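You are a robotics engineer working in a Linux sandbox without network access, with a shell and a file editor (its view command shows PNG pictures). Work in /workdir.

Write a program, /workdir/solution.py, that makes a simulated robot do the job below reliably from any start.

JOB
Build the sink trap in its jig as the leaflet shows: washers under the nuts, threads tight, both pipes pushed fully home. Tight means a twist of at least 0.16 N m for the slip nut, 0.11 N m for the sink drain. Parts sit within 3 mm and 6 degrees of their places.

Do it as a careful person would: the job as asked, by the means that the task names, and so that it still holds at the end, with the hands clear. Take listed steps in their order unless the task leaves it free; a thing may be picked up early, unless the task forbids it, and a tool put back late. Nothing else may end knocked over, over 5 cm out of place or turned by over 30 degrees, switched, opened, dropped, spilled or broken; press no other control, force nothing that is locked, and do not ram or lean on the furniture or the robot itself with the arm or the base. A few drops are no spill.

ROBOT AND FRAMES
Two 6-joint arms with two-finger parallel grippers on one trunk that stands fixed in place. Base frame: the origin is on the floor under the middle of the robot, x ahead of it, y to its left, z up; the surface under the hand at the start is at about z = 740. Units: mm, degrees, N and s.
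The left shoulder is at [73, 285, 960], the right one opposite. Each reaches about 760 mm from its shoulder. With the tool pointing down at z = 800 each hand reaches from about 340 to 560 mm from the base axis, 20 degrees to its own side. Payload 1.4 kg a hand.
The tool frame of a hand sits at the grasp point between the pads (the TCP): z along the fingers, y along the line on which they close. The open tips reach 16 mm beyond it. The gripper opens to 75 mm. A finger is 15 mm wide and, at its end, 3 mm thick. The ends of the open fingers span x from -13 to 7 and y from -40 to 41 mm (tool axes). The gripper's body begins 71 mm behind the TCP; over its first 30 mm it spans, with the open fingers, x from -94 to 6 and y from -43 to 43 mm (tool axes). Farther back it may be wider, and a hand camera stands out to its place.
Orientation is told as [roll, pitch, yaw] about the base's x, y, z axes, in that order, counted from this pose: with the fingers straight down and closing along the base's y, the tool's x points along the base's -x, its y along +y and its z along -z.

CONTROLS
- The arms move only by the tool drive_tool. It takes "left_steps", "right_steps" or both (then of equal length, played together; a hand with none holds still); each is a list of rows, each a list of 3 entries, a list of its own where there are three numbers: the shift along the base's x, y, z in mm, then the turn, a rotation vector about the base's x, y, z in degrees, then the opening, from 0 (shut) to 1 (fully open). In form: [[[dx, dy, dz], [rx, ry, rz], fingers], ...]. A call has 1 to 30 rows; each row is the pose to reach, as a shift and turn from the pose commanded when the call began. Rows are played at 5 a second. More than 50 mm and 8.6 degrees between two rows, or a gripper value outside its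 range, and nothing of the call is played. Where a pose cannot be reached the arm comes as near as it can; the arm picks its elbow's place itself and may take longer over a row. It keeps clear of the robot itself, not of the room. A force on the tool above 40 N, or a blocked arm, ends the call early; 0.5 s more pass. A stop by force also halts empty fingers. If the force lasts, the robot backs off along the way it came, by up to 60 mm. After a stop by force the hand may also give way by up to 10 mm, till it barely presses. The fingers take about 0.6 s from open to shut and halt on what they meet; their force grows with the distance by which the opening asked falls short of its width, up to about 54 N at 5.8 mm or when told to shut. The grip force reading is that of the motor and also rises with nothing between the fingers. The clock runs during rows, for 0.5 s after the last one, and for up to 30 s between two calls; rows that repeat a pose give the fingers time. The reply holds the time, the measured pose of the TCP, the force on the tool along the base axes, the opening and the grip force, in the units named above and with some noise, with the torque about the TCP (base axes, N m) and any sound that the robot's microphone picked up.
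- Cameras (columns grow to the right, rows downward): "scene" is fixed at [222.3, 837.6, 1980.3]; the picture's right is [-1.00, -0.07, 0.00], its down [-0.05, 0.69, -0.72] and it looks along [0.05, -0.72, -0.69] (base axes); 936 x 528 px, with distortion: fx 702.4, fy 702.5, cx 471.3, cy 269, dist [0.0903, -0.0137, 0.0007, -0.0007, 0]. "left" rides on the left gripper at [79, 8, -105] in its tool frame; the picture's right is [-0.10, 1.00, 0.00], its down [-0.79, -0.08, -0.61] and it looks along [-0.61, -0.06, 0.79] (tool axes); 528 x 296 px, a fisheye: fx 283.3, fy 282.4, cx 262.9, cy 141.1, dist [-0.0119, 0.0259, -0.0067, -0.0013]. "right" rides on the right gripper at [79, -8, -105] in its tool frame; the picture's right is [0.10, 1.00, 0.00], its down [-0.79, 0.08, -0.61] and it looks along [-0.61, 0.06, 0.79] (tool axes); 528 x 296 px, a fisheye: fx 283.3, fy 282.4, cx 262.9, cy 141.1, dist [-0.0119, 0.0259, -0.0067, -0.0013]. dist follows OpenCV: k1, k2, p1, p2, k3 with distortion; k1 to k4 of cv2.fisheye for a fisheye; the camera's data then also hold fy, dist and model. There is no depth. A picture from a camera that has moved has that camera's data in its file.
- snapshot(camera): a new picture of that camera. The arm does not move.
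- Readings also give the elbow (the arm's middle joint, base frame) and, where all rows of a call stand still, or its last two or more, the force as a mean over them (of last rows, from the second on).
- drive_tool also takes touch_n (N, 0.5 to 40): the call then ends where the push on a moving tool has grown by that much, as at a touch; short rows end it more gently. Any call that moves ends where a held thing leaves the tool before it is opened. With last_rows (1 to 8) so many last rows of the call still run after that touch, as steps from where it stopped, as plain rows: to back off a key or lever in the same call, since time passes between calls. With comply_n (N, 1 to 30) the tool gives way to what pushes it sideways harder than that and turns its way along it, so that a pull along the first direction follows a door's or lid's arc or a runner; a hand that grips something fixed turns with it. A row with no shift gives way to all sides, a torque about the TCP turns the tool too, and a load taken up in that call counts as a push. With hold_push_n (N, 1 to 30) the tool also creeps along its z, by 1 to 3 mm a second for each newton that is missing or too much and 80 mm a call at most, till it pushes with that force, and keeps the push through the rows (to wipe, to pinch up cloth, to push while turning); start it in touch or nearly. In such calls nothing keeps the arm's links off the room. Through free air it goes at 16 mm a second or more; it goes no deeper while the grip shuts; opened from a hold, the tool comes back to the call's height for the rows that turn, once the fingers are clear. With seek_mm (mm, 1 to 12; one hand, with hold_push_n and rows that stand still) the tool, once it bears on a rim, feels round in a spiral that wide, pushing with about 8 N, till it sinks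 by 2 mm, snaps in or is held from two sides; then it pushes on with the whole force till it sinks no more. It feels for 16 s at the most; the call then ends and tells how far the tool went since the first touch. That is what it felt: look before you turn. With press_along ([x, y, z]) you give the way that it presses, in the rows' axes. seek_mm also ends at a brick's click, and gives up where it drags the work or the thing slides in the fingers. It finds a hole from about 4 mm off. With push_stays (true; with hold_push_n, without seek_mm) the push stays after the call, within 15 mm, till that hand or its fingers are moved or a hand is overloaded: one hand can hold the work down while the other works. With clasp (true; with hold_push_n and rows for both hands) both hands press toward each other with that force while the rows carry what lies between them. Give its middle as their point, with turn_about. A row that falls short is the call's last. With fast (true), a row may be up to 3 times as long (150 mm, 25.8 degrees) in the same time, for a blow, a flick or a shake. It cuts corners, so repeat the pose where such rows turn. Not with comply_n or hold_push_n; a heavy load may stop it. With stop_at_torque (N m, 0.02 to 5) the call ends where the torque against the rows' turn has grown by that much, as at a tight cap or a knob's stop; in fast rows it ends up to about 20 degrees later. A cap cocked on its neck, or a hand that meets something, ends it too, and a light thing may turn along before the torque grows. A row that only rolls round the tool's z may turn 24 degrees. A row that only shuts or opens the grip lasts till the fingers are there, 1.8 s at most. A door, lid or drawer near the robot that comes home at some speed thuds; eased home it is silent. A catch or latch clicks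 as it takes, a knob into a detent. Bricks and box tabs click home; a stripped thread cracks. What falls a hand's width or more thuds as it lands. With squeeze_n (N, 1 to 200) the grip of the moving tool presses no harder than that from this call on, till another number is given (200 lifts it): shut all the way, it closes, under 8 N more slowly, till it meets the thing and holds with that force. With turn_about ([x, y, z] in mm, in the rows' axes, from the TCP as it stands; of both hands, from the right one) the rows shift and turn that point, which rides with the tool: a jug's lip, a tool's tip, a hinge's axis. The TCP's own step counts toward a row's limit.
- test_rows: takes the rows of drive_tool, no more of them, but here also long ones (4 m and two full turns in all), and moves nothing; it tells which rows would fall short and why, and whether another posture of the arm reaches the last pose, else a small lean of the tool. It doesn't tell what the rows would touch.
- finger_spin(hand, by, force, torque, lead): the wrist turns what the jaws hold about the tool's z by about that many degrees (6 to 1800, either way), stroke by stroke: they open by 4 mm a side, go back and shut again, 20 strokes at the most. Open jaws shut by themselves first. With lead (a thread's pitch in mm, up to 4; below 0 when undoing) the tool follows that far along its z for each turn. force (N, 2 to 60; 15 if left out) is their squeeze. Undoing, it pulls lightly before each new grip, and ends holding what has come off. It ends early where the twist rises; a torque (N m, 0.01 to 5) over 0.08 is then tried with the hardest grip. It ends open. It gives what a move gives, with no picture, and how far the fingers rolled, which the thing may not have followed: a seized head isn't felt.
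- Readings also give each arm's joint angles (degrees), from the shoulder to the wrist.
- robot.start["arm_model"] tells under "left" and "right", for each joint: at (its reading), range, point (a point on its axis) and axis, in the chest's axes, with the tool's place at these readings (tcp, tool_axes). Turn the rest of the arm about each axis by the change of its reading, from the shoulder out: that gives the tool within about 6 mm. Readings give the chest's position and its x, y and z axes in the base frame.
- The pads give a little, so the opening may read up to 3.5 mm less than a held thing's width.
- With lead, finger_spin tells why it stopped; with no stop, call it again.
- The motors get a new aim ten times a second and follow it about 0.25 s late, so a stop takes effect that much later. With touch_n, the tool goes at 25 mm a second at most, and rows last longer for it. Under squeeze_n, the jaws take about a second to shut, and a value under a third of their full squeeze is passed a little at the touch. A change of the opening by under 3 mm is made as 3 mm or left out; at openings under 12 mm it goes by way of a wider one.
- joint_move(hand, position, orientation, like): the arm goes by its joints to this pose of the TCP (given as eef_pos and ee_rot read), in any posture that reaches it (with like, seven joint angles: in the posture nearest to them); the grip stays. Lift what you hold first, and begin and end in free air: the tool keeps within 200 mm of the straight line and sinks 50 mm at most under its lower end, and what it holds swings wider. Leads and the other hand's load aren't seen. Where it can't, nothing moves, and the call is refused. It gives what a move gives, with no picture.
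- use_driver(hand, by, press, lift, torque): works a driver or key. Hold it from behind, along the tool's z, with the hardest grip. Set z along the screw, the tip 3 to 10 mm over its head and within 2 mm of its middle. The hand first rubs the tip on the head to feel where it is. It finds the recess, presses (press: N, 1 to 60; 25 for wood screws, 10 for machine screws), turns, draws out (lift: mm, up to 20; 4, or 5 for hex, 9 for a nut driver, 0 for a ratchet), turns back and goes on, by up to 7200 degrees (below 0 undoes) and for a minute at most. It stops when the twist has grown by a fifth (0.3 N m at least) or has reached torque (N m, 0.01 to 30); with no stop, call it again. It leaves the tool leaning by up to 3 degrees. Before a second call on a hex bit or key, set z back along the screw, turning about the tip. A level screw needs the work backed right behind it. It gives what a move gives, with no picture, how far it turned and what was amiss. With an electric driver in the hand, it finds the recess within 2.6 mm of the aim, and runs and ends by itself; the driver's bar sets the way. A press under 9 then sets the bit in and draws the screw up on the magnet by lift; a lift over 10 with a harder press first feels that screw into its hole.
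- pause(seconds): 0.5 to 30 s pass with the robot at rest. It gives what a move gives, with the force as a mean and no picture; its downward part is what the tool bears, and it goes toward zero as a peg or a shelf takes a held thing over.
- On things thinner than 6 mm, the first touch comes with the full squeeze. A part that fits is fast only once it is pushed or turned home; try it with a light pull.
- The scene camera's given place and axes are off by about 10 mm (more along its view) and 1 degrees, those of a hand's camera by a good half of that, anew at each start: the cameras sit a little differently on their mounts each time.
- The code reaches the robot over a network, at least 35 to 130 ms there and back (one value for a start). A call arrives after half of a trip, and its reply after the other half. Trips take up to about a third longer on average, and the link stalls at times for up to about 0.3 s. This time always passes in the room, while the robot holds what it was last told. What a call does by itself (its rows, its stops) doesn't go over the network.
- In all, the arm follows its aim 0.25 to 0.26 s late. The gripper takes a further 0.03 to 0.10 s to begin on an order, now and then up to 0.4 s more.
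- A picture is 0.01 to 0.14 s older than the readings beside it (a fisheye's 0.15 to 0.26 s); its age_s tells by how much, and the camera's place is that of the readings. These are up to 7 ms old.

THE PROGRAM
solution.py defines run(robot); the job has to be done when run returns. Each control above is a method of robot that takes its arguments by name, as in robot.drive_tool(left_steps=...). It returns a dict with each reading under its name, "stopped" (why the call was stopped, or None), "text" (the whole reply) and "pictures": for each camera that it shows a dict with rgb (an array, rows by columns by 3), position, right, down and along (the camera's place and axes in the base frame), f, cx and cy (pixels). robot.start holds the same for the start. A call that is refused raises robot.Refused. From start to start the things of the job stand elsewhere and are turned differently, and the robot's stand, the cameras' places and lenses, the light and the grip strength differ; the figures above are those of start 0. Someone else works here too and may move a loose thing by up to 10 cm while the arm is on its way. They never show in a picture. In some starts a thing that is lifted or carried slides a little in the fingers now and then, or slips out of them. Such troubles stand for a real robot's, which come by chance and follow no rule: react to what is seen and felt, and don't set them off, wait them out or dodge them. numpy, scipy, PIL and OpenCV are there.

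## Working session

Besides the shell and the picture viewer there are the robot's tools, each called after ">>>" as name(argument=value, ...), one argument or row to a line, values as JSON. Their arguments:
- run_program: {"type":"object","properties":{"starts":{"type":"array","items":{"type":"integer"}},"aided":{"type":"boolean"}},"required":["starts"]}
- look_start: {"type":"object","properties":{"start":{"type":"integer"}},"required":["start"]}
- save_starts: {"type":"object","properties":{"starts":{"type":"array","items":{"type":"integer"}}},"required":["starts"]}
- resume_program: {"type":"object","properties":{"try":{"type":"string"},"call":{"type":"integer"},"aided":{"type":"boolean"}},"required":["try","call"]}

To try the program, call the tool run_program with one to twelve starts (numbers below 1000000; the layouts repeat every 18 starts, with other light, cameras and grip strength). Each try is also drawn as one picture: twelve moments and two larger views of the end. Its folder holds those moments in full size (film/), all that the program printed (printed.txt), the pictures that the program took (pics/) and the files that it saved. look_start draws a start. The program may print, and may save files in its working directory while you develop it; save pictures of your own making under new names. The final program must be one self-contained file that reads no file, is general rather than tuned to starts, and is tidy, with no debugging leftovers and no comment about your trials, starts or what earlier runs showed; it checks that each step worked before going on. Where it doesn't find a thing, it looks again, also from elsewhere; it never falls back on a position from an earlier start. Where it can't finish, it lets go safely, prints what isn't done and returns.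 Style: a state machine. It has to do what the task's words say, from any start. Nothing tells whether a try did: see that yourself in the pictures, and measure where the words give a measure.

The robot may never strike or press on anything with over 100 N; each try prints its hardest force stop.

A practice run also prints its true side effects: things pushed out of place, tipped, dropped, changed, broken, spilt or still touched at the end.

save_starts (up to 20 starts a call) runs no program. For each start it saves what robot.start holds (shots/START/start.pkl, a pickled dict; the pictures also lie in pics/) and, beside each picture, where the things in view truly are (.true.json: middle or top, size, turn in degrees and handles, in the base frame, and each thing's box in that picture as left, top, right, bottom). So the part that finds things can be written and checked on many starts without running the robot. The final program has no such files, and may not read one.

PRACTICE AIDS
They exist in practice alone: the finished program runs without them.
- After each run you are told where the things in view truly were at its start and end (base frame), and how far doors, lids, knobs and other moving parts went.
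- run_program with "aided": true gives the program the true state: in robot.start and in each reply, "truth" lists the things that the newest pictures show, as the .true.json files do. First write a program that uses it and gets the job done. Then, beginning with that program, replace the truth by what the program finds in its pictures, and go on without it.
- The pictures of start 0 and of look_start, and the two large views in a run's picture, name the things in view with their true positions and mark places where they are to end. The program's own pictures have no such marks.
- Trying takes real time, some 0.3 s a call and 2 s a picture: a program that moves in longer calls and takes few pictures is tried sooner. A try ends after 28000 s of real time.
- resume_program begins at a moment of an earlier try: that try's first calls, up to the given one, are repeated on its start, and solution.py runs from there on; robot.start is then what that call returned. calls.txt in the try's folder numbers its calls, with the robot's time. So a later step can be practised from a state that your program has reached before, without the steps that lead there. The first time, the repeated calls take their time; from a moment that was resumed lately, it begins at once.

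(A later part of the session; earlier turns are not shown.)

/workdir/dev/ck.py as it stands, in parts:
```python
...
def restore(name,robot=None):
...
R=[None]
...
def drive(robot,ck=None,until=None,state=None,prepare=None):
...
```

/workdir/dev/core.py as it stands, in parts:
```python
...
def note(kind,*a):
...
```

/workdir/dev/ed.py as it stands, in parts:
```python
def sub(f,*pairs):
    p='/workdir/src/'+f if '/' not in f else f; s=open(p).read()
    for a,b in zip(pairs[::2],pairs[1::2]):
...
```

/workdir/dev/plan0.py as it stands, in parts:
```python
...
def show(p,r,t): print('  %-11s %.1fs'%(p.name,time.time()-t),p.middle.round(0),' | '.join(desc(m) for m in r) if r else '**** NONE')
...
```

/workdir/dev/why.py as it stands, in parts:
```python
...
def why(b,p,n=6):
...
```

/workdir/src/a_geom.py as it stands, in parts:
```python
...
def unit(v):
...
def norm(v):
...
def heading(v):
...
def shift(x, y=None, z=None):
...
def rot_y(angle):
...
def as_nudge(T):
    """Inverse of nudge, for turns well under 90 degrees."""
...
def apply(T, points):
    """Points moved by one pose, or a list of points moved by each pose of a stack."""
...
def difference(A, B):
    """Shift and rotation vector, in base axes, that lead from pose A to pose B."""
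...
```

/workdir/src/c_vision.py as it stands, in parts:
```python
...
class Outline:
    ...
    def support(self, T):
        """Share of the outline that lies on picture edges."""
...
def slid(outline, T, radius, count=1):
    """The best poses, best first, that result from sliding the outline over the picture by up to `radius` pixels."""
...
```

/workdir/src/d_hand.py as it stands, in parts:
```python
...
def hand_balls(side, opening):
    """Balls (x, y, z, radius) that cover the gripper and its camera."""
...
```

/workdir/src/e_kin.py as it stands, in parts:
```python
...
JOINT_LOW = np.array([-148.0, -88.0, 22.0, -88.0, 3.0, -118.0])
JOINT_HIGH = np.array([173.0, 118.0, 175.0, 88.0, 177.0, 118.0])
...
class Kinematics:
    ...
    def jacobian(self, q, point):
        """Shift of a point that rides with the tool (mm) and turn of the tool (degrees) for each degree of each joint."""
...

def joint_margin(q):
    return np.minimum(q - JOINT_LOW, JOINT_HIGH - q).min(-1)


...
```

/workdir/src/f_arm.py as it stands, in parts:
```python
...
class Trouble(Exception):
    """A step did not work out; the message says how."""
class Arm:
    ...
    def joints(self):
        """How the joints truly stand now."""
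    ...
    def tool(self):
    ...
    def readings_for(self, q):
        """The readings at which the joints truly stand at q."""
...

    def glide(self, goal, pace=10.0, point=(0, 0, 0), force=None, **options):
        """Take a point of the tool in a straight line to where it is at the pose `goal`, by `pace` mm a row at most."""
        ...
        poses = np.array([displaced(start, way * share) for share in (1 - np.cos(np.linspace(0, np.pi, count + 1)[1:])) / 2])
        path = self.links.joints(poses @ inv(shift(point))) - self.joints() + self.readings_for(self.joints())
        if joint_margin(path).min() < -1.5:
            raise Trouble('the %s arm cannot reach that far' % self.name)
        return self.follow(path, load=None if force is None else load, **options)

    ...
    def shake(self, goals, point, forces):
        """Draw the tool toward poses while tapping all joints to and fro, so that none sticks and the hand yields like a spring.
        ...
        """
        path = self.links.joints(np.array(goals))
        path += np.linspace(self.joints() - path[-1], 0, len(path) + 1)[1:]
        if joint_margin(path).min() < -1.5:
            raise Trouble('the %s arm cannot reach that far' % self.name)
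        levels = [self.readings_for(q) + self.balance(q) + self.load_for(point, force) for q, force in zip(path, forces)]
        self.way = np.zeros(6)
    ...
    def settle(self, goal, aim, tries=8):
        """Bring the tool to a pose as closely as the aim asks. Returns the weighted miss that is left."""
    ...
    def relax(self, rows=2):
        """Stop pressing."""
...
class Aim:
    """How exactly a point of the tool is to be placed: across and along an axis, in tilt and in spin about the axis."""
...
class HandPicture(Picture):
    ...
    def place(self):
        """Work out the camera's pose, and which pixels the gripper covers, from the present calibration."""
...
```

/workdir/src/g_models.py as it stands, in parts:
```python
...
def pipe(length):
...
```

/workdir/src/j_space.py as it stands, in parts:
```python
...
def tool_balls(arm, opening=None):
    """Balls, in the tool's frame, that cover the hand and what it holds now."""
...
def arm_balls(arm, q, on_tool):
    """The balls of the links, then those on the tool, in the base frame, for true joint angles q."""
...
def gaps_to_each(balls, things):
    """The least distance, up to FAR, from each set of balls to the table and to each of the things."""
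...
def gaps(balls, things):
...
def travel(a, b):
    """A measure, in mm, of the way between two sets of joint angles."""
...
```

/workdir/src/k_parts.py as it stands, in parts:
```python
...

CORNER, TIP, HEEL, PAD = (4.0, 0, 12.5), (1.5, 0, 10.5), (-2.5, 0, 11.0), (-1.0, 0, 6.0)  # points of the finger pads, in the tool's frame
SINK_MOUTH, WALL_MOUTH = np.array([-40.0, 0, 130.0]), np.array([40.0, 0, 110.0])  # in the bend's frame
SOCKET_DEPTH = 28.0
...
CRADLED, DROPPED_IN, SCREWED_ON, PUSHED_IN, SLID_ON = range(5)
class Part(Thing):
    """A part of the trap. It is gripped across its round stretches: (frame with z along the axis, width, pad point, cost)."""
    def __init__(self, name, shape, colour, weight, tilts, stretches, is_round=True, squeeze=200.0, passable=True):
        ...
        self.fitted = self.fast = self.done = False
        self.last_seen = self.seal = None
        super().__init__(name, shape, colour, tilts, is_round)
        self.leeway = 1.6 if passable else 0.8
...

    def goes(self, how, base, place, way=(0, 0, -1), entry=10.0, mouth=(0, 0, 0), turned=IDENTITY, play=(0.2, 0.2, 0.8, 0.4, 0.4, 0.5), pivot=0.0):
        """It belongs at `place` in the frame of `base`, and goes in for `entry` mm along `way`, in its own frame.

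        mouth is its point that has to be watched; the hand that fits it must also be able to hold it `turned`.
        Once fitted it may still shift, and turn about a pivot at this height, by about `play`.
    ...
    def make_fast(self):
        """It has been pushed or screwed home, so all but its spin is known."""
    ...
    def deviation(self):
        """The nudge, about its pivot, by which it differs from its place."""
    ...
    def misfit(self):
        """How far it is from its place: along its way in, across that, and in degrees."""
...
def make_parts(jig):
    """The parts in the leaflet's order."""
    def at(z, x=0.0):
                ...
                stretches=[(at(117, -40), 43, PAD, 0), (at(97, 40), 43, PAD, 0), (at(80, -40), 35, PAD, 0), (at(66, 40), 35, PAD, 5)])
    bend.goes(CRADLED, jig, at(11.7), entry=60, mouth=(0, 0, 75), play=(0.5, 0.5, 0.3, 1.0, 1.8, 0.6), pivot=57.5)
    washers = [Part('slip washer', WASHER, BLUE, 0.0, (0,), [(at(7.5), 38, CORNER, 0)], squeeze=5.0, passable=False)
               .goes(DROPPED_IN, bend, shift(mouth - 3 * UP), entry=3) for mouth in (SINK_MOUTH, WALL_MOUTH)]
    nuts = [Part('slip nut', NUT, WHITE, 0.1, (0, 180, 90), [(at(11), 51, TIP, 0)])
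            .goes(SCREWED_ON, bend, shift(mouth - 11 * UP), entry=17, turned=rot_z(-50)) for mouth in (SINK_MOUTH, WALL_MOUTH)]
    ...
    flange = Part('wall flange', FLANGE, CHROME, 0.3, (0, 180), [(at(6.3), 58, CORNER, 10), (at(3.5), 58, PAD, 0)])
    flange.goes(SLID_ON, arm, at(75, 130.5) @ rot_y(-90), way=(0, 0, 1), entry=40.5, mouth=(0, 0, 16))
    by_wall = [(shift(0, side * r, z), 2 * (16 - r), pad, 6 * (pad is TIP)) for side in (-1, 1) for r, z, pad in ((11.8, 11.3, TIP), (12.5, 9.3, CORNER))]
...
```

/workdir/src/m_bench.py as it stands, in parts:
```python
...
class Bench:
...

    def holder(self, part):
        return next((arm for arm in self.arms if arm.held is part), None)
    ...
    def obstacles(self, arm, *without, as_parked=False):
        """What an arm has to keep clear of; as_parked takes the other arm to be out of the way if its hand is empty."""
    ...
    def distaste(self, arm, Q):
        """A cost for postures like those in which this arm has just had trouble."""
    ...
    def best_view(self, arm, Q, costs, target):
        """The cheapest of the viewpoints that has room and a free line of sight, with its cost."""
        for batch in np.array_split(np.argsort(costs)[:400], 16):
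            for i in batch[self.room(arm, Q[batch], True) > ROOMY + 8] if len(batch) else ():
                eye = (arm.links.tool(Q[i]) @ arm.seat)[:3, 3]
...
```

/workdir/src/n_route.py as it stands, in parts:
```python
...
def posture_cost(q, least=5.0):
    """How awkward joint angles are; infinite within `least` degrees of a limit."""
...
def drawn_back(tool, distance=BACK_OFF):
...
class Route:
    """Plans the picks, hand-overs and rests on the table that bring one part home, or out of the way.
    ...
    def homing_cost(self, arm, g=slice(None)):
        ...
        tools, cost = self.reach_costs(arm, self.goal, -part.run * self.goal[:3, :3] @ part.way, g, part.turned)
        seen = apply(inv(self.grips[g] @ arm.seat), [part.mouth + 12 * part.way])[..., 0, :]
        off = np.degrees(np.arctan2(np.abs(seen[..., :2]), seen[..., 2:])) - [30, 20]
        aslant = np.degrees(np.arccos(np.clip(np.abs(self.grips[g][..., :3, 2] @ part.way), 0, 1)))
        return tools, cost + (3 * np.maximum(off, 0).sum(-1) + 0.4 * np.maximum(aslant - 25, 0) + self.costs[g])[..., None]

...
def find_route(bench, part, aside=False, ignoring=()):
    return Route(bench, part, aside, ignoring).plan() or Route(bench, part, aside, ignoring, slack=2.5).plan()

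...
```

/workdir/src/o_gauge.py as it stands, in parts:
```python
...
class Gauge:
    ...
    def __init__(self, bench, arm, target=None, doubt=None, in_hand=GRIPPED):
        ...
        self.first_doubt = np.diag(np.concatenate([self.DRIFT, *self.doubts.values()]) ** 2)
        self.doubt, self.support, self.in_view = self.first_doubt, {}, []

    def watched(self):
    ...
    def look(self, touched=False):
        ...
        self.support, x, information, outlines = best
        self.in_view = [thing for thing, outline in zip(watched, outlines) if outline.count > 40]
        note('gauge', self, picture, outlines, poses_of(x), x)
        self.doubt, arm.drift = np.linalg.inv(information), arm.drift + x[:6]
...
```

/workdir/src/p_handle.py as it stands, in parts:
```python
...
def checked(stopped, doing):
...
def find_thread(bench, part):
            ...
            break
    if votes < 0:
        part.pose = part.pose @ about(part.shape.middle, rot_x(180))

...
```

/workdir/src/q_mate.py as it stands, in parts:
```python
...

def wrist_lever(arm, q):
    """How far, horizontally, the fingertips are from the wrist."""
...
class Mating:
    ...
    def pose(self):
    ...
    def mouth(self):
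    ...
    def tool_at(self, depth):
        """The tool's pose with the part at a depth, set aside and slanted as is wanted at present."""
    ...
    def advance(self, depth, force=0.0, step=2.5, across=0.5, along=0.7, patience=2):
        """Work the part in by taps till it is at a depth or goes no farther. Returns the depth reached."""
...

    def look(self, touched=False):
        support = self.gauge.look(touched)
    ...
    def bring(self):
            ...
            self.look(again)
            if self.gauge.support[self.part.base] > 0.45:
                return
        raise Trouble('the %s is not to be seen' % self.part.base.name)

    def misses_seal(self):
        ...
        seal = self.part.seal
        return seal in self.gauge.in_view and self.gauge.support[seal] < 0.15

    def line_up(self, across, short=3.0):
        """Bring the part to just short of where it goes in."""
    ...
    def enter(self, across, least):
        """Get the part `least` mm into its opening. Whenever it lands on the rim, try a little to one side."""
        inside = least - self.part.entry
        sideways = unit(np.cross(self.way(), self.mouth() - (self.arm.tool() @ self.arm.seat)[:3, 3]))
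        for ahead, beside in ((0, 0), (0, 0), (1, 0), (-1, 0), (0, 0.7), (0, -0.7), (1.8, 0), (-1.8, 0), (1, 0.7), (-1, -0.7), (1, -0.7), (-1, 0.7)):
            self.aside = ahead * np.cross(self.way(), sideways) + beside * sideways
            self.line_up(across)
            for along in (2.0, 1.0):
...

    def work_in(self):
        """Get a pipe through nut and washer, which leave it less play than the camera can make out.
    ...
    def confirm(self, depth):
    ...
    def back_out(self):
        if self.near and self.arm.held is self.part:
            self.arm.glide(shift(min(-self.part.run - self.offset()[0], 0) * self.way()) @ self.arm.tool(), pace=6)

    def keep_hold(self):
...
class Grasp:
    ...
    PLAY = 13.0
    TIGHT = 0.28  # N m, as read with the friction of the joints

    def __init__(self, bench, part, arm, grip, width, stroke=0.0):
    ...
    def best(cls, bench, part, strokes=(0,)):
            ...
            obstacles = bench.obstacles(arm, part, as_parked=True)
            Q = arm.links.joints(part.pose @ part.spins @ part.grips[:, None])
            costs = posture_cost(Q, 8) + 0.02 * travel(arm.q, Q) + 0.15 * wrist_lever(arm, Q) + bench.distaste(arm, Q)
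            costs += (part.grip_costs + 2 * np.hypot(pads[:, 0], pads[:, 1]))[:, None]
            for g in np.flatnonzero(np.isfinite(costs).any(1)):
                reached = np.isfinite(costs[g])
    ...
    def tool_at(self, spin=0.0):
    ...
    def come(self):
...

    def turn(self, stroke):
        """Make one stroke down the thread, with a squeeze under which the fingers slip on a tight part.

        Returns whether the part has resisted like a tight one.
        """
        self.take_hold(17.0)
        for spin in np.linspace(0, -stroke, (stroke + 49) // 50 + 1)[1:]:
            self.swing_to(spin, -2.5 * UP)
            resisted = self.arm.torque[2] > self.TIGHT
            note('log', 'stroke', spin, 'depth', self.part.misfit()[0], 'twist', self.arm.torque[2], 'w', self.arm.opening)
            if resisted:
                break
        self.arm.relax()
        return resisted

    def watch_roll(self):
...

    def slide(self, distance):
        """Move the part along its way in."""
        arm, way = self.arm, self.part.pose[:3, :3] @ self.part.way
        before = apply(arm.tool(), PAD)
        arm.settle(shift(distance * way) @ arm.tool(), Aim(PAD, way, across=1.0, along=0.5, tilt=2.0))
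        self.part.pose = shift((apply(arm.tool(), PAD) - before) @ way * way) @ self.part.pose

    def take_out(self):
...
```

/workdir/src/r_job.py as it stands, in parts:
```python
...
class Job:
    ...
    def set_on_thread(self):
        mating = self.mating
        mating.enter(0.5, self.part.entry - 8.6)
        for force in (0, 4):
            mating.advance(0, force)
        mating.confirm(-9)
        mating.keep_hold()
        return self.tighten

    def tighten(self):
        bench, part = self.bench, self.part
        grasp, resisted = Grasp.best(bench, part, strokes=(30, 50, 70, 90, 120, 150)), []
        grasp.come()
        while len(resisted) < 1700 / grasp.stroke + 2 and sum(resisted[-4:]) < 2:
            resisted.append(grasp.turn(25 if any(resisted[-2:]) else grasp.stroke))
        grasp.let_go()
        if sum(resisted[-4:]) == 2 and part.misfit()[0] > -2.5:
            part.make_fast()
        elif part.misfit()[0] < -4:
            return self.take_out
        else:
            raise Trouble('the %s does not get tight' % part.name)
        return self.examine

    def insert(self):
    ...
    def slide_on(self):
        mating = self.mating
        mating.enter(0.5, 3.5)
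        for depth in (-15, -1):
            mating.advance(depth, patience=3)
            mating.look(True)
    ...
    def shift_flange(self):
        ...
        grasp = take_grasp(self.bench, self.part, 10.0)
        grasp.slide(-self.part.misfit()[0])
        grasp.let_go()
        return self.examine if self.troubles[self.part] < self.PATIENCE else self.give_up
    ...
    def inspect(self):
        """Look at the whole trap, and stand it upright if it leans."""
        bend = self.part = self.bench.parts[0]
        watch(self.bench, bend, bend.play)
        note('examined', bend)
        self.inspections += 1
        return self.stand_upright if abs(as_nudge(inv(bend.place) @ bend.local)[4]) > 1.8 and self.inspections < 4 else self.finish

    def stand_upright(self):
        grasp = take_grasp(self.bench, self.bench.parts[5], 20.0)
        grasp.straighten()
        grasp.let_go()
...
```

```bash
cd /workdir/dev; cat ed.py; cat > t1.py <<'E'
from ed import *
S='/workdir/src/'
sub(S+'k_parts.py',
"CORNER, TIP, HEEL, PAD = (4.0, 0, 12.5), (1.5, 0, 10.5), (-2.5, 0, 11.0), (-1.0, 0, 6.0)  # points of the finger pads, in the tool's frame",
"CORNER, TIP, HEEL, PAD = (4.0, 0, 12.5), (1.5, 0, 10.5), (-2.5, 0, 11.0), (-1.0, 0, 6.0)  # points of the finger pads, in the tool's frame\nBEYOND = (4.0, 0, 19.0)  # for a grip that falls short of the middle, good enough to fetch a part that lies far out",
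"""    nuts = [Part('slip nut', NUT, WHITE, 0.1, (0, 180, 90), [(at(11), 51, TIP, 0)])""",
"""    from_afar = [(at(13) @ rot_y(lean), 50, BEYOND, 200) for lean in (0, 3.75)]
    nuts = [Part('slip nut', NUT, WHITE, 0.1, (0, 180, 90), [(at(11), 51, TIP, 0), *from_afar])""",
"flange.goes(SLID_ON, arm, at(75, 130.5) @ rot_y(-90), way=(0, 0, 1), entry=40.5, mouth=(0, 0, 16))",
"flange.goes(SLID_ON, arm, at(75, 128) @ rot_y(-90), way=(0, 0, 1), entry=43, mouth=(0, 0, 16), play=(0.4, 0.4, 2.5, 1.5, 1.5, 0.5))",
"        self.last_seen = self.seal = None\n","        self.last_seen, self.seal, self.twists = None, None, []\n")
sub(S+'n_route.py',
"""        off = np.degrees(np.arctan2(np.abs(seen[..., :2]), seen[..., 2:])) - [30, 20]
""","""        off = np.degrees(np.arctan2(np.abs(seen[..., :2]), seen[..., 2:]))
        unseen = 3 * np.maximum(off - [30, 20], 0) + 25 * np.maximum(off - [45, 28.5], 0)
""","cost + (3 * np.maximum(off, 0).sum(-1) + 0.4","cost + (unseen.sum(-1) + 0.4",
"    return Route(bench, part, aside, ignoring).plan() or Route(bench, part, aside, ignoring, slack=2.5).plan()",
"    return next(filter(None, (Route(bench, part, aside, ignoring, slack=slack).plan() for slack in (0.0, 2.5, 4.5))), None)")
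sub(S+'m_bench.py',
"""        for batch in np.array_split(np.argsort(costs)[:400], 16):
""","""        for batch in np.array_split(np.argsort(costs), len(costs) // 40 + 1):
""")
sub(S+'p_handle.py',
"""    if votes < 0:
""","""    if abs(votes) < 0.8:
        raise Trouble('the thread of the %s cannot be made out' % part.name)
    if votes < 0:
""")
sub(S+'e_kin.py',
"""

def joint_margin(q):""","""
    def nearest(self, T, point, low, high):
        \"\"\"Joint angles within limits for a pose. If need be the tool turns about a point; None if that does not do.\"\"\"
        q, weights = self.joints(T), np.repeat([1.0, 0.4], 3)
        if np.all((low <= q) & (q <= high)):
            return q
        for _ in range(5):
            q = np.clip(q, low, high)
            here = self.tool(q) @ shift(point)
            miss = weights * difference(here, T @ shift(point))
            q = q + np.linalg.lstsq(weights[:, None] * self.jacobian(q, here[:3, 3]) * ((low < q) & (q < high)), miss, rcond=1e-3)[0]
        return np.clip(q, low, high) if norm(miss) < 7 else None


def joint_margin(q):""")
sub(S+'f_arm.py',
"""    def glide(self, goal""","""    def joints_for(self, poses, point):
        \"\"\"True joint angles for poses of the tool that are near the present one.\"\"\"
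        offset = self.joints() - self.readings_for(self.joints())
        path = [self.links.nearest(T, point, JOINT_LOW + offset + 0.5, JOINT_HIGH + offset - 0.5) for T in poses]
        if any(q is None for q in path):
            raise Trouble('the %s arm cannot reach that far' % self.name)
        return np.array(path)

    def glide(self, goal""",
"""        path = self.links.joints(poses @ inv(shift(point))) - self.joints() + self.readings_for(self.joints())
        if joint_margin(path).min() < -1.5:
            raise Trouble('the %s arm cannot reach that far' % self.name)
""","""        path = self.joints_for(poses @ inv(shift(point)), point) - self.joints() + self.readings_for(self.joints())
""",
"""        path = self.links.joints(np.array(goals))
        path += np.linspace(self.joints() - path[-1], 0, len(path) + 1)[1:]
        if joint_margin(path).min() < -1.5:
            raise Trouble('the %s arm cannot reach that far' % self.name)
""","""        path = self.joints_for(goals, apply(inv(self.tool()), point))
        path += np.linspace(self.joints() - path[0], 0, len(path) + 1)[1:]
""")
sub(S+'o_gauge.py',
"""        self.doubt, self.support, self.in_view = self.first_doubt, {}, []
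""","""        self.doubt, self.support, self.in_view = self.first_doubt, {}, {}
""",
"""        self.in_view = [thing for thing, outline in zip(watched, outlines) if outline.count > 40]
""","""        self.in_view = {thing: outline.count for thing, outline in zip(watched, outlines) if outline.count > 20}
""",
"""    def look(self, touched=False):""","""    def sees_trap(self):
        \"\"\"Whether the last picture bore out as much of the trap as it should have shown, or else of the jig.\"\"\"
        standing = [thing for thing in self.in_view if isinstance(thing, Part) and thing.fitted] or set(self.in_view) & {self.bench.jig}
        return sum(self.in_view[thing] * (self.support[thing] - 0.45) for thing in standing) >= 0

    def look(self, touched=False):""")
sub(S+'q_mate.py',
"""            if self.gauge.support[self.part.base] > 0.45:
                return
""","""            if self.gauge.sees_trap():
                return
""",
"return seal in self.gauge.in_view and self.gauge.support[seal] < 0.15","return self.gauge.in_view.get(seal, 0) > 40 and self.gauge.support[seal] < 0.15",
"""    def work_in(self):""","""    def across_view(self):
        \"\"\"The direction across the way in that leads away from the camera; along it the camera judges worst.\"\"\"
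        ray = self.mouth() - (self.arm.tool() @ self.arm.seat)[:3, 3]
        return unit(ray - ray @ self.way() * self.way())

    def pose_for(self, aside, lead, depth):
        \"\"\"Set the part aside and slant it, so that the edge toward `lead` goes ahead by as many degrees as that is long.\"\"\"
        self.aside, self.slant = aside, turn(np.cross(lead, self.way()))
        return self.tool_at(depth)

    def wriggle(self, steps, push):
        \"\"\"Shake the part through poses, given as for pose_for, of which the last is a straight one.\"\"\"
        goals, forces = [self.pose_for(*step) for step in steps], [push * self.way()] * len(steps)
        checked(self.arm.shake(goals, self.mouth(), forces), 'fitting the ' + self.part.name)
        self.look(True)

    def hook_on(self, push):
        \"\"\"Get a ring over the end of a pipe, which leaves it less play than the camera can make out.

        It comes slanted and set aside, so that its leading edge passes outside the pipe. Then it is drawn back till
        that edge lies against the pipe, and righted.
        \"\"\"
        arm, entry, sides = self.arm, self.part.entry, np.outer((1, -1), self.across_view())
        Q = arm.links.joints(np.array([self.pose_for(2.5 * side, 12 * side, -entry - 4) for side in sides]))
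        room = gaps(arm_balls(arm, Q, hand_balls(arm.side, arm.opening)), self.bench.obstacles(arm))
        side = sides[np.argmin(posture_cost(Q, -90) + 10 * np.maximum(8 - room, 0) - 20 * sides[:, 2])]
        note('log', 'hook', side @ sides[0], side, room, joint_margin(Q))
        self.pose_for(2.5 * side, 12 * side, -entry)
        self.line_up(0.8, 7.0)
        self.advance(0.5 - entry, step=3.0, across=0.8, along=1.0)
        steps = ((2.5, 12, 1), (1, 12, 3), (-1, 11, 4), (-2.5, 8, 5), (-2, 4, 7), (-1, 0, 9), (0, 0, 11))
        self.wriggle([(aside * side, slant * side, depth - entry) for aside, slant, depth in steps], push)

    def rock_on(self, depth, push, slants):
        \"\"\"Till a ring has come to a depth, rock it round and round, so that it slips off the rim that it may sit on.\"\"\"
        for slant in slants:
            here, ahead = self.offset()[0], self.across_view()
            if here < depth:
                note('log', 'rock', slant)
                sides = [0 * ahead] + [apply(turn(angle * self.way()), ahead) for angle in range(0, 360, 72)] + [0 * ahead]
                self.wriggle([(-0.3 * slant * side, slant * side, here + 4) for side in sides], push)
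        return self.offset()[0] > depth

    def work_in(self):""",
"""        sideways = unit(np.cross(self.way(), self.mouth() - (self.arm.tool() @ self.arm.seat)[:3, 3]))
        for ahead, beside in ((0, 0), (0, 0), (1, 0), (-1, 0), (0, 0.7), (0, -0.7), (1.8, 0), (-1.8, 0), (1, 0.7), (-1, -0.7), (1, -0.7), (-1, 0.7)):
            self.aside = ahead * np.cross(self.way(), sideways) + beside * sideways
""","""        outward = self.across_view()
        for ahead, beside in ((0, 0), (0, 0), (1, 0), (-1, 0), (0, 0.7), (0, -0.7), (1.8, 0), (-1.8, 0), (1, 0.7), (-1, -0.7), (1, -0.7), (-1, 0.7)):
            self.aside = ahead * outward + beside * np.cross(self.way(), outward)
""",
"""        if self.near and self.arm.held is self.part:
            self.arm.glide(""","""        \"\"\"Draw the part away again, unless it may have caught its thread and would take the trap along.\"\"\"
        if not self.near or self.arm.held is not self.part:
            return
        if self.part.how == SCREWED_ON and self.offset()[0] > NEAR_THREAD and self.offset()[1] < 5:
            self.keep_hold()
        else:
            self.arm.glide(""",
"""def wrist_lever(""","""NEAR_THREAD = -11.5


def wrist_lever(""",
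"""    TIGHT = 0.28  # N m, as read with the friction of the joints
""","""    FIRM, TIGHT = 0.24, 0.36  # N m, as read with the friction of the joints
""",
"""            Q = arm.links.joints(part.pose @ part.spins @ part.grips[:, None])
            costs = posture_cost(Q, 8) + 0.02 * travel(arm.q, Q) + 0.15 * wrist_lever(arm, Q) + bench.distaste(arm, Q)
""","""            tools = part.pose @ part.spins @ part.grips[:, None]
            Q = arm.links.joints(tools)
            costs = posture_cost(Q, 8) + 0.02 * travel(arm.q, Q) + 0.15 * wrist_lever(arm, Q) + bench.distaste(arm, Q)
            costs += 4 * np.maximum(6 - joint_margin(arm.links.joints(drawn_back(tools))), 0)
""",
"for g in np.flatnonzero(np.isfinite(costs).any(1)):","costs[part.grip_costs > 100] = np.inf\n            for g in np.flatnonzero(np.isfinite(costs).any(1)):",
'''    def turn(self, stroke):
        """Make one stroke down the thread, with a squeeze under which the fingers slip on a tight part.

        Returns whether the part has resisted like a tight one.
        """
        self.take_hold(17.0)
        for spin in np.linspace(0, -stroke, (stroke + 49) // 50 + 1)[1:]:
            self.swing_to(spin, -2.5 * UP)
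            resisted = self.arm.torque[2] > self.TIGHT
            note('log', 'stroke', spin, 'depth', self.part.misfit()[0], 'twist', self.arm.torque[2], 'w', self.arm.opening)
            if resisted:
                break
        self.arm.relax()
        return resisted
''','''    def turn(self, stroke, squeeze, push):
        """Make one stroke down the thread. Returns the twist that it took."""
        self.take_hold(squeeze)
        for spin in np.linspace(0, -stroke, (stroke + 49) // 50 + 1)[1:]:
            self.swing_to(spin, -push * UP)
            twist = self.arm.torque[2]
            note('log', 'stroke', spin, 'depth', self.part.misfit()[0], 'twist', self.arm.torque[2], 'w', self.arm.opening)
            if twist > self.FIRM:
                break
        self.arm.relax()
        return twist

    def screw_down(self):
        """Turn the part, with a squeeze under which the fingers slip on a tight one. Returns whether it has got tight."""
        twists = self.part.twists
        for turned in range(0, 1700 + 4 * self.stroke, self.stroke):
            firm = [twist for twist in twists[-4:] if twist > self.FIRM]
            if len(firm) == 4 or (len(firm) > 1 and max(firm) > self.TIGHT):
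                return True
            if firm:
                twists.append(self.turn(20, 17.0 * 1.3 ** (len(firm) - 1), 0.0))
            else:
                twists.append(self.turn(self.stroke, 17.0, 2.5 * (turned < 500 or self.part.misfit()[0] < -4)))
        return False
''',
'''    def slide(self, distance):
        """Move the part along its way in."""
        arm, way = self.arm, self.part.pose[:3, :3] @ self.part.way
        before = apply(arm.tool(), PAD)
        arm.settle(shift(distance * way) @ arm.tool(), Aim(PAD, way, across=1.0, along=0.5, tilt=2.0))
        self.part.pose = shift((apply(arm.tool(), PAD) - before) @ way * way) @ self.part.pose
''','''    def slide_home(self):
        """Move the part along its way in, to its place."""
        arm, part = self.arm, self.part
        for _ in range(4):
            along, way, before = part.misfit()[0], part.pose[:3, :3] @ part.way, apply(arm.tool(), PAD)
            note('log', 'slide', along)
            if abs(along) < 0.6:
                break
            arm.settle(shift(-along * way) @ arm.tool(), Aim(PAD, way, across=1.0, along=0.5, tilt=2.0), tries=5)
            part.pose = shift((apply(arm.tool(), PAD) - before) @ way * way) @ part.pose
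            self.look()
''')
sub(S+'r_job.py',
"""        mating.enter(0.5, self.part.entry - 8.6)
        for force in (0, 4):
            mating.advance(0, force)
        mating.confirm(-9)
        mating.keep_hold()
""","""        if self.part.shape is NUT:
            mating.enter(0.5, self.part.entry + NEAR_THREAD - 0.5)
        else:
            mating.hook_on(2.0)
        mating.rock_on(-8.3, 3.0, (5, 7))
        for force in (0, 4):
            mating.advance(0, force)
        mating.confirm(NEAR_THREAD)
        mating.keep_hold()
""",
"""        grasp, resisted = Grasp.best(bench, part, strokes=(30, 50, 70, 90, 120, 150)), []
        grasp.come()
        while len(resisted) < 1700 / grasp.stroke + 2 and sum(resisted[-4:]) < 2:
            resisted.append(grasp.turn(25 if any(resisted[-2:]) else grasp.stroke))
        grasp.let_go()
        if sum(resisted[-4:]) == 2 and part.misfit()[0] > -2.5:
            part.make_fast()
        elif part.misfit()[0] < -4:
            return self.take_out
        else:
            raise Trouble('the %s does not get tight' % part.name)
        return self.examine
""","""        grasp = Grasp.best(bench, part, strokes=(30, 50, 70, 90, 120, 150))
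        grasp.come()
        if grasp.screw_down():
            part.make_fast()
        grasp.let_go()
        if part.fast:
            return self.examine
        if max(part.twists) < Grasp.FIRM and part.misfit()[0] < -8:
            return self.take_out
        raise Trouble('the %s does not get tight' % part.name)
""",
"""        mating.enter(0.5, 3.5)
        for depth in (-15, -1):
""","""        mating.hook_on(0.5)
        if not mating.rock_on(4 - self.part.entry, 0.5, (7, 10)):
            raise Trouble('the %s does not go on' % self.part.name)
        for depth in (-15, -1):
""",
"""        grasp.slide(-self.part.misfit()[0])
""","""        grasp.slide_home()
""",
'''        """Look at the whole trap, and stand it upright if it leans."""
        bend = self.part = self.bench.parts[0]
        watch(self.bench, bend, bend.play)
        note('examined', bend)
        self.inspections += 1
        return self.stand_upright if abs(as_nudge(inv(bend.place) @ bend.local)[4]) > 1.8 and self.inspections < 4 else self.finish

    def stand_upright(self):
        grasp = take_grasp(self.bench, self.bench.parts[5], 20.0)
''','''        """Look at the whole trap, which may have come to lean, and at the flange, which may have slid."""
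        bend, flange = self.bench.part(BEND), self.bench.part(FLANGE)
        self.inspections += 1
        self.part = bend
        watch(self.bench, bend, bend.play)
        note('examined', bend)
        if abs(bend.deviation()[4]) > 1.3 + 0.1 * self.inspections and self.inspections < 7:
            return self.stand_upright
        self.part = flange
        watch(self.bench, flange, flange.play)
        note('examined', flange)
        return self.shift_flange if abs(flange.misfit()[0]) > 1.3 and self.inspections < 8 else self.finish

    def stand_upright(self):
        bench = self.bench
        grasp = take_grasp(bench, bench.part(DRAIN if self.troubles[self.part] % 2 else WALL_ARM), 20.0)
''')
sub(S+'m_bench.py',"""    def holder(self, part):""","""    def part(self, shape):
        return next(part for part in self.parts if part.shape is shape)

    def holder(self, part):""")
E
python t1.py; cd /workdir; cat dev/t_mock.py; dev/sh.sh 063 28 873 884 | head; grep -n "^88[0-3] " runs/063_start28/calls.txt
```

```text
def sub(f,*pairs):
    p='/workdir/src/'+f if '/' not in f else f; s=open(p).read()
    for a,b in zip(pairs[::2],pairs[1::2]):
        assert s.count(a)==1,(f,s.count(a),a[:70])
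        s=s.replace(a,b)
    open(p,'w').write(s)
"""dry run against an ideal robot without pictures, to catch slips of the pen"""
from plan0 import *
import inspect as ins, core
class Ideal:
    class Refused(Exception): pass
    def __init__(s):
        s.start=Mock.start; s.t=0; s.strokes=0
    def attach(s,job): s.job=job; s.q={a.name:a.q.copy() for a in job.bench.arms}; s.w={'left':75,'right':75}; s.k={a.name:a.links for a in job.bench.arms}; s.true={n:q.copy() for n,q in s.q.items()}
    def reply(s):
        r=dict(stopped=None,time=s.t); names=[f.function for f in ins.stack(0)]
        for n,q in s.true.items():
            T=s.k[n].tool(q); r[n+'_eef_pos']=T[:3,3]; r[n+'_ee_rot']=Rotation.from_matrix((T@TOOL_DOWN)[:3,:3]).as_euler('xyz',degrees=True)
            r[n+'_joint angles']=np.insert(q,2,0); r[n+'_gripper_width']=s.w[n]; r[n+'_contact_force']=[0,0,0]; r[n+'_grip_force']=0
            r[n+'_torque']=[0,0,.4*('turn' in names and s.strokes>2)]
        if 'push' in names: r['heard']='snap'
        if 'turn' in names and 'grip' in names: s.strokes+=.5
        if 'let_go' in names: s.strokes=0
        return r
    def joint_move(s,hand,position,orientation,like): s.q[hand]=np.delete(like,2); s.true[hand]=s.q[hand].copy(); return s.reply()
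    def drive_tool(s,squeeze_n=None,**k):
        (key,rows),=k.items(); n=key[:-6]; assert len(rows)<=30; T0=s.k[n].tool(s.q[n]); prev=np.zeros(6); arm=next(a for a in s.job.bench.arms if a.name==n)
        fr={f.function:f.frame for f in ins.stack(0)}
        for d,r,f in rows:
            x=np.array(d+r); assert norm(x[:3]-prev[:3])<50 and norm(difference(displaced(T0,prev),displaced(T0,x))[3:])<8.6; prev=x
            s.q[n]=s.k[n].joints(displaced(T0,x)); s.t+=.2; c=s.q[n]-arm.balance(s.q[n]); b=arm.band(c)
            if 'push' not in fr and 'shake' not in fr: s.true[n]=np.clip(s.true[n],c-b,c+b)
        if 'shake' in fr: s.true[n]=arm.readings_for(arm.links.joints(fr['shake'].f_locals['goals'][-1]))
        if f>0: s.w[n]=75*f
        elif 'close_on' in fr: s.w[n]=fr['close_on'].f_locals['move'].width-1
        elif 'take_hold' in fr: s.w[n]=fr['take_hold'].f_locals['self'].width-1
        s.t+=.5
        return s.reply()
def look(g,touched=False):
    g.support={t:.9 for t in g.watched()}; g.in_view=list(g.support); p=g.target
    if isinstance(p,Part) and p.fitted and 'let_go' in [f.function for f in ins.stack(0)]+['let_go']*(p.how!=SCREWED_ON and p.how!=PUSHED_IN): p.local=likeness(p,p.place,p.local)
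    return g.support
Gauge.look=look; Bench.look=lambda s,a:None; Bench.judge=lambda s,t,g,*a,**k:(.9,g); Job.look_for_thread=lambda s:(setattr(s,'thread_known',True),s.plan)[1]
NOTES['spotted']=lambda *a:None; NOTES['state']=lambda j,s:log('STATE',s.__name__,j.part.name if j.part else '')
for s in sys.argv[1:]:
    job=load(s); robot=Ideal(); robot.attach(job); R[0]=Proxy(robot); open('log.txt','w')
    for a in job.bench.arms: a.robot=R[0]
    t=time.time(); job.run(job.foresee); print(s,'sim %.0f cpu %.0f'%(robot.t,time.time()-t),R[0].n); os.system('grep TROUBLE log.txt')
873 thread 0.84 2.05
873 PLAN tailpiece None
873 STATE make_room tailpiece t=1605
873 TROUBLE the tailpiece is not where it should be
873 STATE recover tailpiece t=1605
874 STATE search tailpiece t=1609
882 STOPPED drive_tool stopped in row 22 (right hand): the arm was blocked
882 TROUBLE the right arm was stopped on its way
882 STATE recover tailpiece t=1630
882 STATE search tailpiece t=1630
880:880 1623.8 s joint_move
881:881 1623.9 s snapshot
882:882 1629.5 s drive_tool
883:883 1630.4 s joint_move
```

```bash
cd /workdir/dev; sed -i 's/g.in_view=list(g.support)/g.in_view={t:100 for t in g.support}/' t_mock.py; cat > t2.py <<'E'
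from ck import *
for f in ('063_start28/ck_882_recover','063_start35/ck_167_recover'):
    job,st=restore('/workdir/runs/%s.pkl'%f); b=job.bench
    for a in b.arms:
        th=b.obstacles(a); e=gaps_to_each(arm_balls(a,a.joints(),tool_balls(a)),th)
        print(a.name,a.q,a.force,a.tool()[:3,3].round(0),a.tool()[:3,2],[(n,round(g)) for n,g in zip(['table']+[t.name for t in th],e) if g<40])
    print('leaflet',b.leaflet.pose[:3,3],heading(b.leaflet.pose[:3,0]))
E
python t2.py; python t_mock.py 15 9 2>&1 | tail
```

```text
left [-28.52 -12.95  98.3   72.37  88.08  -1.12] [-0.4  0.   0.2] [ 287.  430. 1062.] [ 0.37  0.2  -0.91] []
right [-31.48 -11.77 101.09  75.86  90.1   -2.2 ] [-1.3  0.9 -2.6] [ 282. -429. 1046.] [ 0.31 -0.18 -0.93] []
leaflet [ 725.11 -289.39  740.  ] -94.4597972360598
left [ 65.81  69.81  47.13 -33.3   94.68   0.91] [-0.1  1.9  0.8] [ 389. -378.  937.] [ 0.5  -0.87 -0.  ] [('jig', 16), ('trunk', 39)]
right [-29.5  -11.57  96.41  68.07  90.71  -3.67] [ 0.1  0.1 -1.9] [ 288. -431. 1060.] [ 0.36 -0.2  -0.91] []
leaflet [ 445.02 -644.2   740.  ] -137.7654574316183
The trap is built.
15 sim 1065 cpu 31 552
The trap is built.
9 sim 1064 cpu 35 554
```

```bash
cd /workdir/dev; python plan0.py 28 29 35 36 2>&1 | cut -c1-170; cat > t2.py <<'E'
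from plan0 import *
for s,n in ((29,334),(28,873),(35,162)):
    job,st=restore(glob.glob('/workdir/runs/063_start%d/ck_%d_plan*'%(s,n))[0]); b=job.bench; p=job.part
    new=make_parts(b.jig)[b.parts.index(p)]
    for k in ('grips','widths','grip_costs'): setattr(p,k,getattr(new,k))
    t=time.time(); show(p,find_route(b,p),t)
E
python t2.py
```

```text
28
  in the way ['tailpiece'] 2.4s jig [ 538. -211.  770.]
  tailpiece   2.7s [ 695. -509.  756.] pick r z37 t38 j3=51 o8 | put r z37 t0 j3=120 o22
      -> [ 268. -100.  756.]
29
  in the way ['tailpiece', 'slip nut'] 1.3s jig [ 520. -147.  770.]
  tailpiece   1.7s [ 493. -149.  766.] pick r z38 t28 j3=120 o8 | put r z38 t15 j3=94 o22
      -> [257. -60. 756.]
  slip nut    0.4s [732.  56. 750.] **** NONE
  slip nut    0.4s [732.  56. 750.] **** NONE
35
  in the way [] 1.3s jig [ 364. -412.  770.]
36
  in the way [] 1.9s jig [ 321. -468.  770.]
  slip nut    0.5s [732.  56. 750.] **** NONE
  tailpiece   3.3s [ 695. -509.  756.] pick r z35 t47 j3=55 o8 | place r z35 t57 j3=89 o22
  trap bend   1.3s [ 277. -155.  959.] place l z117 t90 j3=45 o22
```

```bash
cd /workdir/dev; cat > t1.py <<'E'
from ed import *
sub('k_parts.py',"entry=10.0, mouth=(0, 0, 0), turned=IDENTITY, play=(0.2, 0.2, 0.8, 0.4, 0.4, 0.5), pivot=0.0):",
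"entry=10.0, mouth=(0, 0, 0), sight=12.0, turned=IDENTITY,\n             play=(0.2, 0.2, 0.8, 0.4, 0.4, 0.5), pivot=0.0):",
"mouth is its point that has to be watched; the hand that fits it must also be able to hold it `turned`.",
"mouth is its point that is steered, and the camera has to see `sight` mm beyond that. The hand that fits it must\n        also be able to hold it `turned`.",
"        return self\n","        self.in_sight = self.mouth + sight * self.way\n        return self\n",
"entry=60, mouth=(0, 0, 75), play","entry=60, mouth=(0, 0, 75), sight=60, play")
sub('n_route.py',"[part.mouth + 12 * part.way]","[part.in_sight]")
E
python t1.py; cat > t2.py <<'E'
from why import *
for s,n in ((35,162),(29,334)):
    job,st=restore(glob.glob('/workdir/runs/063_start%d/ck_%d_plan*'%(s,n))[0]); b=job.bench; p=job.part
    new=make_parts(b.jig)[b.parts.index(p)]
    for k in ('grips','widths','grip_costs','in_sight'): setattr(p,k,getattr(new,k))
    t=time.time(); show(p,find_route(b,p),t)
why(b,p,8)
E
python t2.py
```

```text
  trap bend   1.3s [ 277. -155.  959.] pass>r z97 | place r z97 t0 j3=105 o14
  slip nut    0.5s [732.  56. 750.] **** NONE
left reachable 142 best margin 41.1
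right reachable 18 best margin 15.3
   left tilt 56 z24 [17. 85. 30. 10. 77. -9.] margins 7.8 8.4 38.0 gap -5.0 table
   left tilt 56 z24 [19. 82. 36.  6. 87. -2.] margins 13.5 14.1 41.1 gap -5.0 table
   left tilt 56 z24 [22. 83. 34.  7. 97.  5.] margins 12.0 12.5 40.2 gap -5.0 table
   left tilt 59 z23 [ 15.  85.  31.   7.  66. -15.] margins 8.6 10.1 37.4 gap -14.9 table
   left tilt 59 z23 [17. 80. 42. -1. 76. -8.] margins 20.1 21.1 44.7 gap -14.9 table
   left tilt 59 z23 [19. 78. 46. -4. 87. -2.] margins 23.9 24.9 47.6 gap -14.9 table
   left tilt 59 z23 [22. 79. 45. -3. 98.  5.] margins 22.8 23.8 46.8 gap -14.9 table
   left tilt 59 z23 [ 24.  82.  38.   2. 108.  11.] margins 16.3 17.4 41.9 gap -14.9 table
```

```bash
cd /workdir/dev; python - <<'E'
from ed import *
sub('k_parts.py',"(at(13) @ rot_y(lean), 50, BEYOND, 200) for lean in (0, 3.75)","(at(13.5) @ rot_y(lean), 50, BEYOND, 200) for lean in (-2.5, 0, 2.5)")
E
python t2.py | head -5; python t_mock.py 15 2>&1 | tail -3; cp -r ../src ../bak/src_064; cat > ../solution.py <<'E'
import sys; sys.path.insert(0,'/workdir/dev')
from ck import *
def run(robot): drive(robot,until=lambda j,s:R[0].last.get('time',0)>3300 or j.troubles[j.part]>5)
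E
```

```text
  trap bend   1.4s [ 277. -155.  959.] pass>r z97 | place r z97 t0 j3=105 o14
  slip nut    1.6s [732.  56. 750.] pick l z25 t54 j3=30 o22 | pass>r z15 | place r z15 t66 j3=128 o22
left reachable 193 best margin 41.2
right reachable 28 best margin 15.5
   left tilt 54 z25 [19. 84. 30. 11. 87. -2.] margins 8.4 8.7 38.6 gap -1.2 table
The trap is built.
15 sim 1062 cpu 35 549
```

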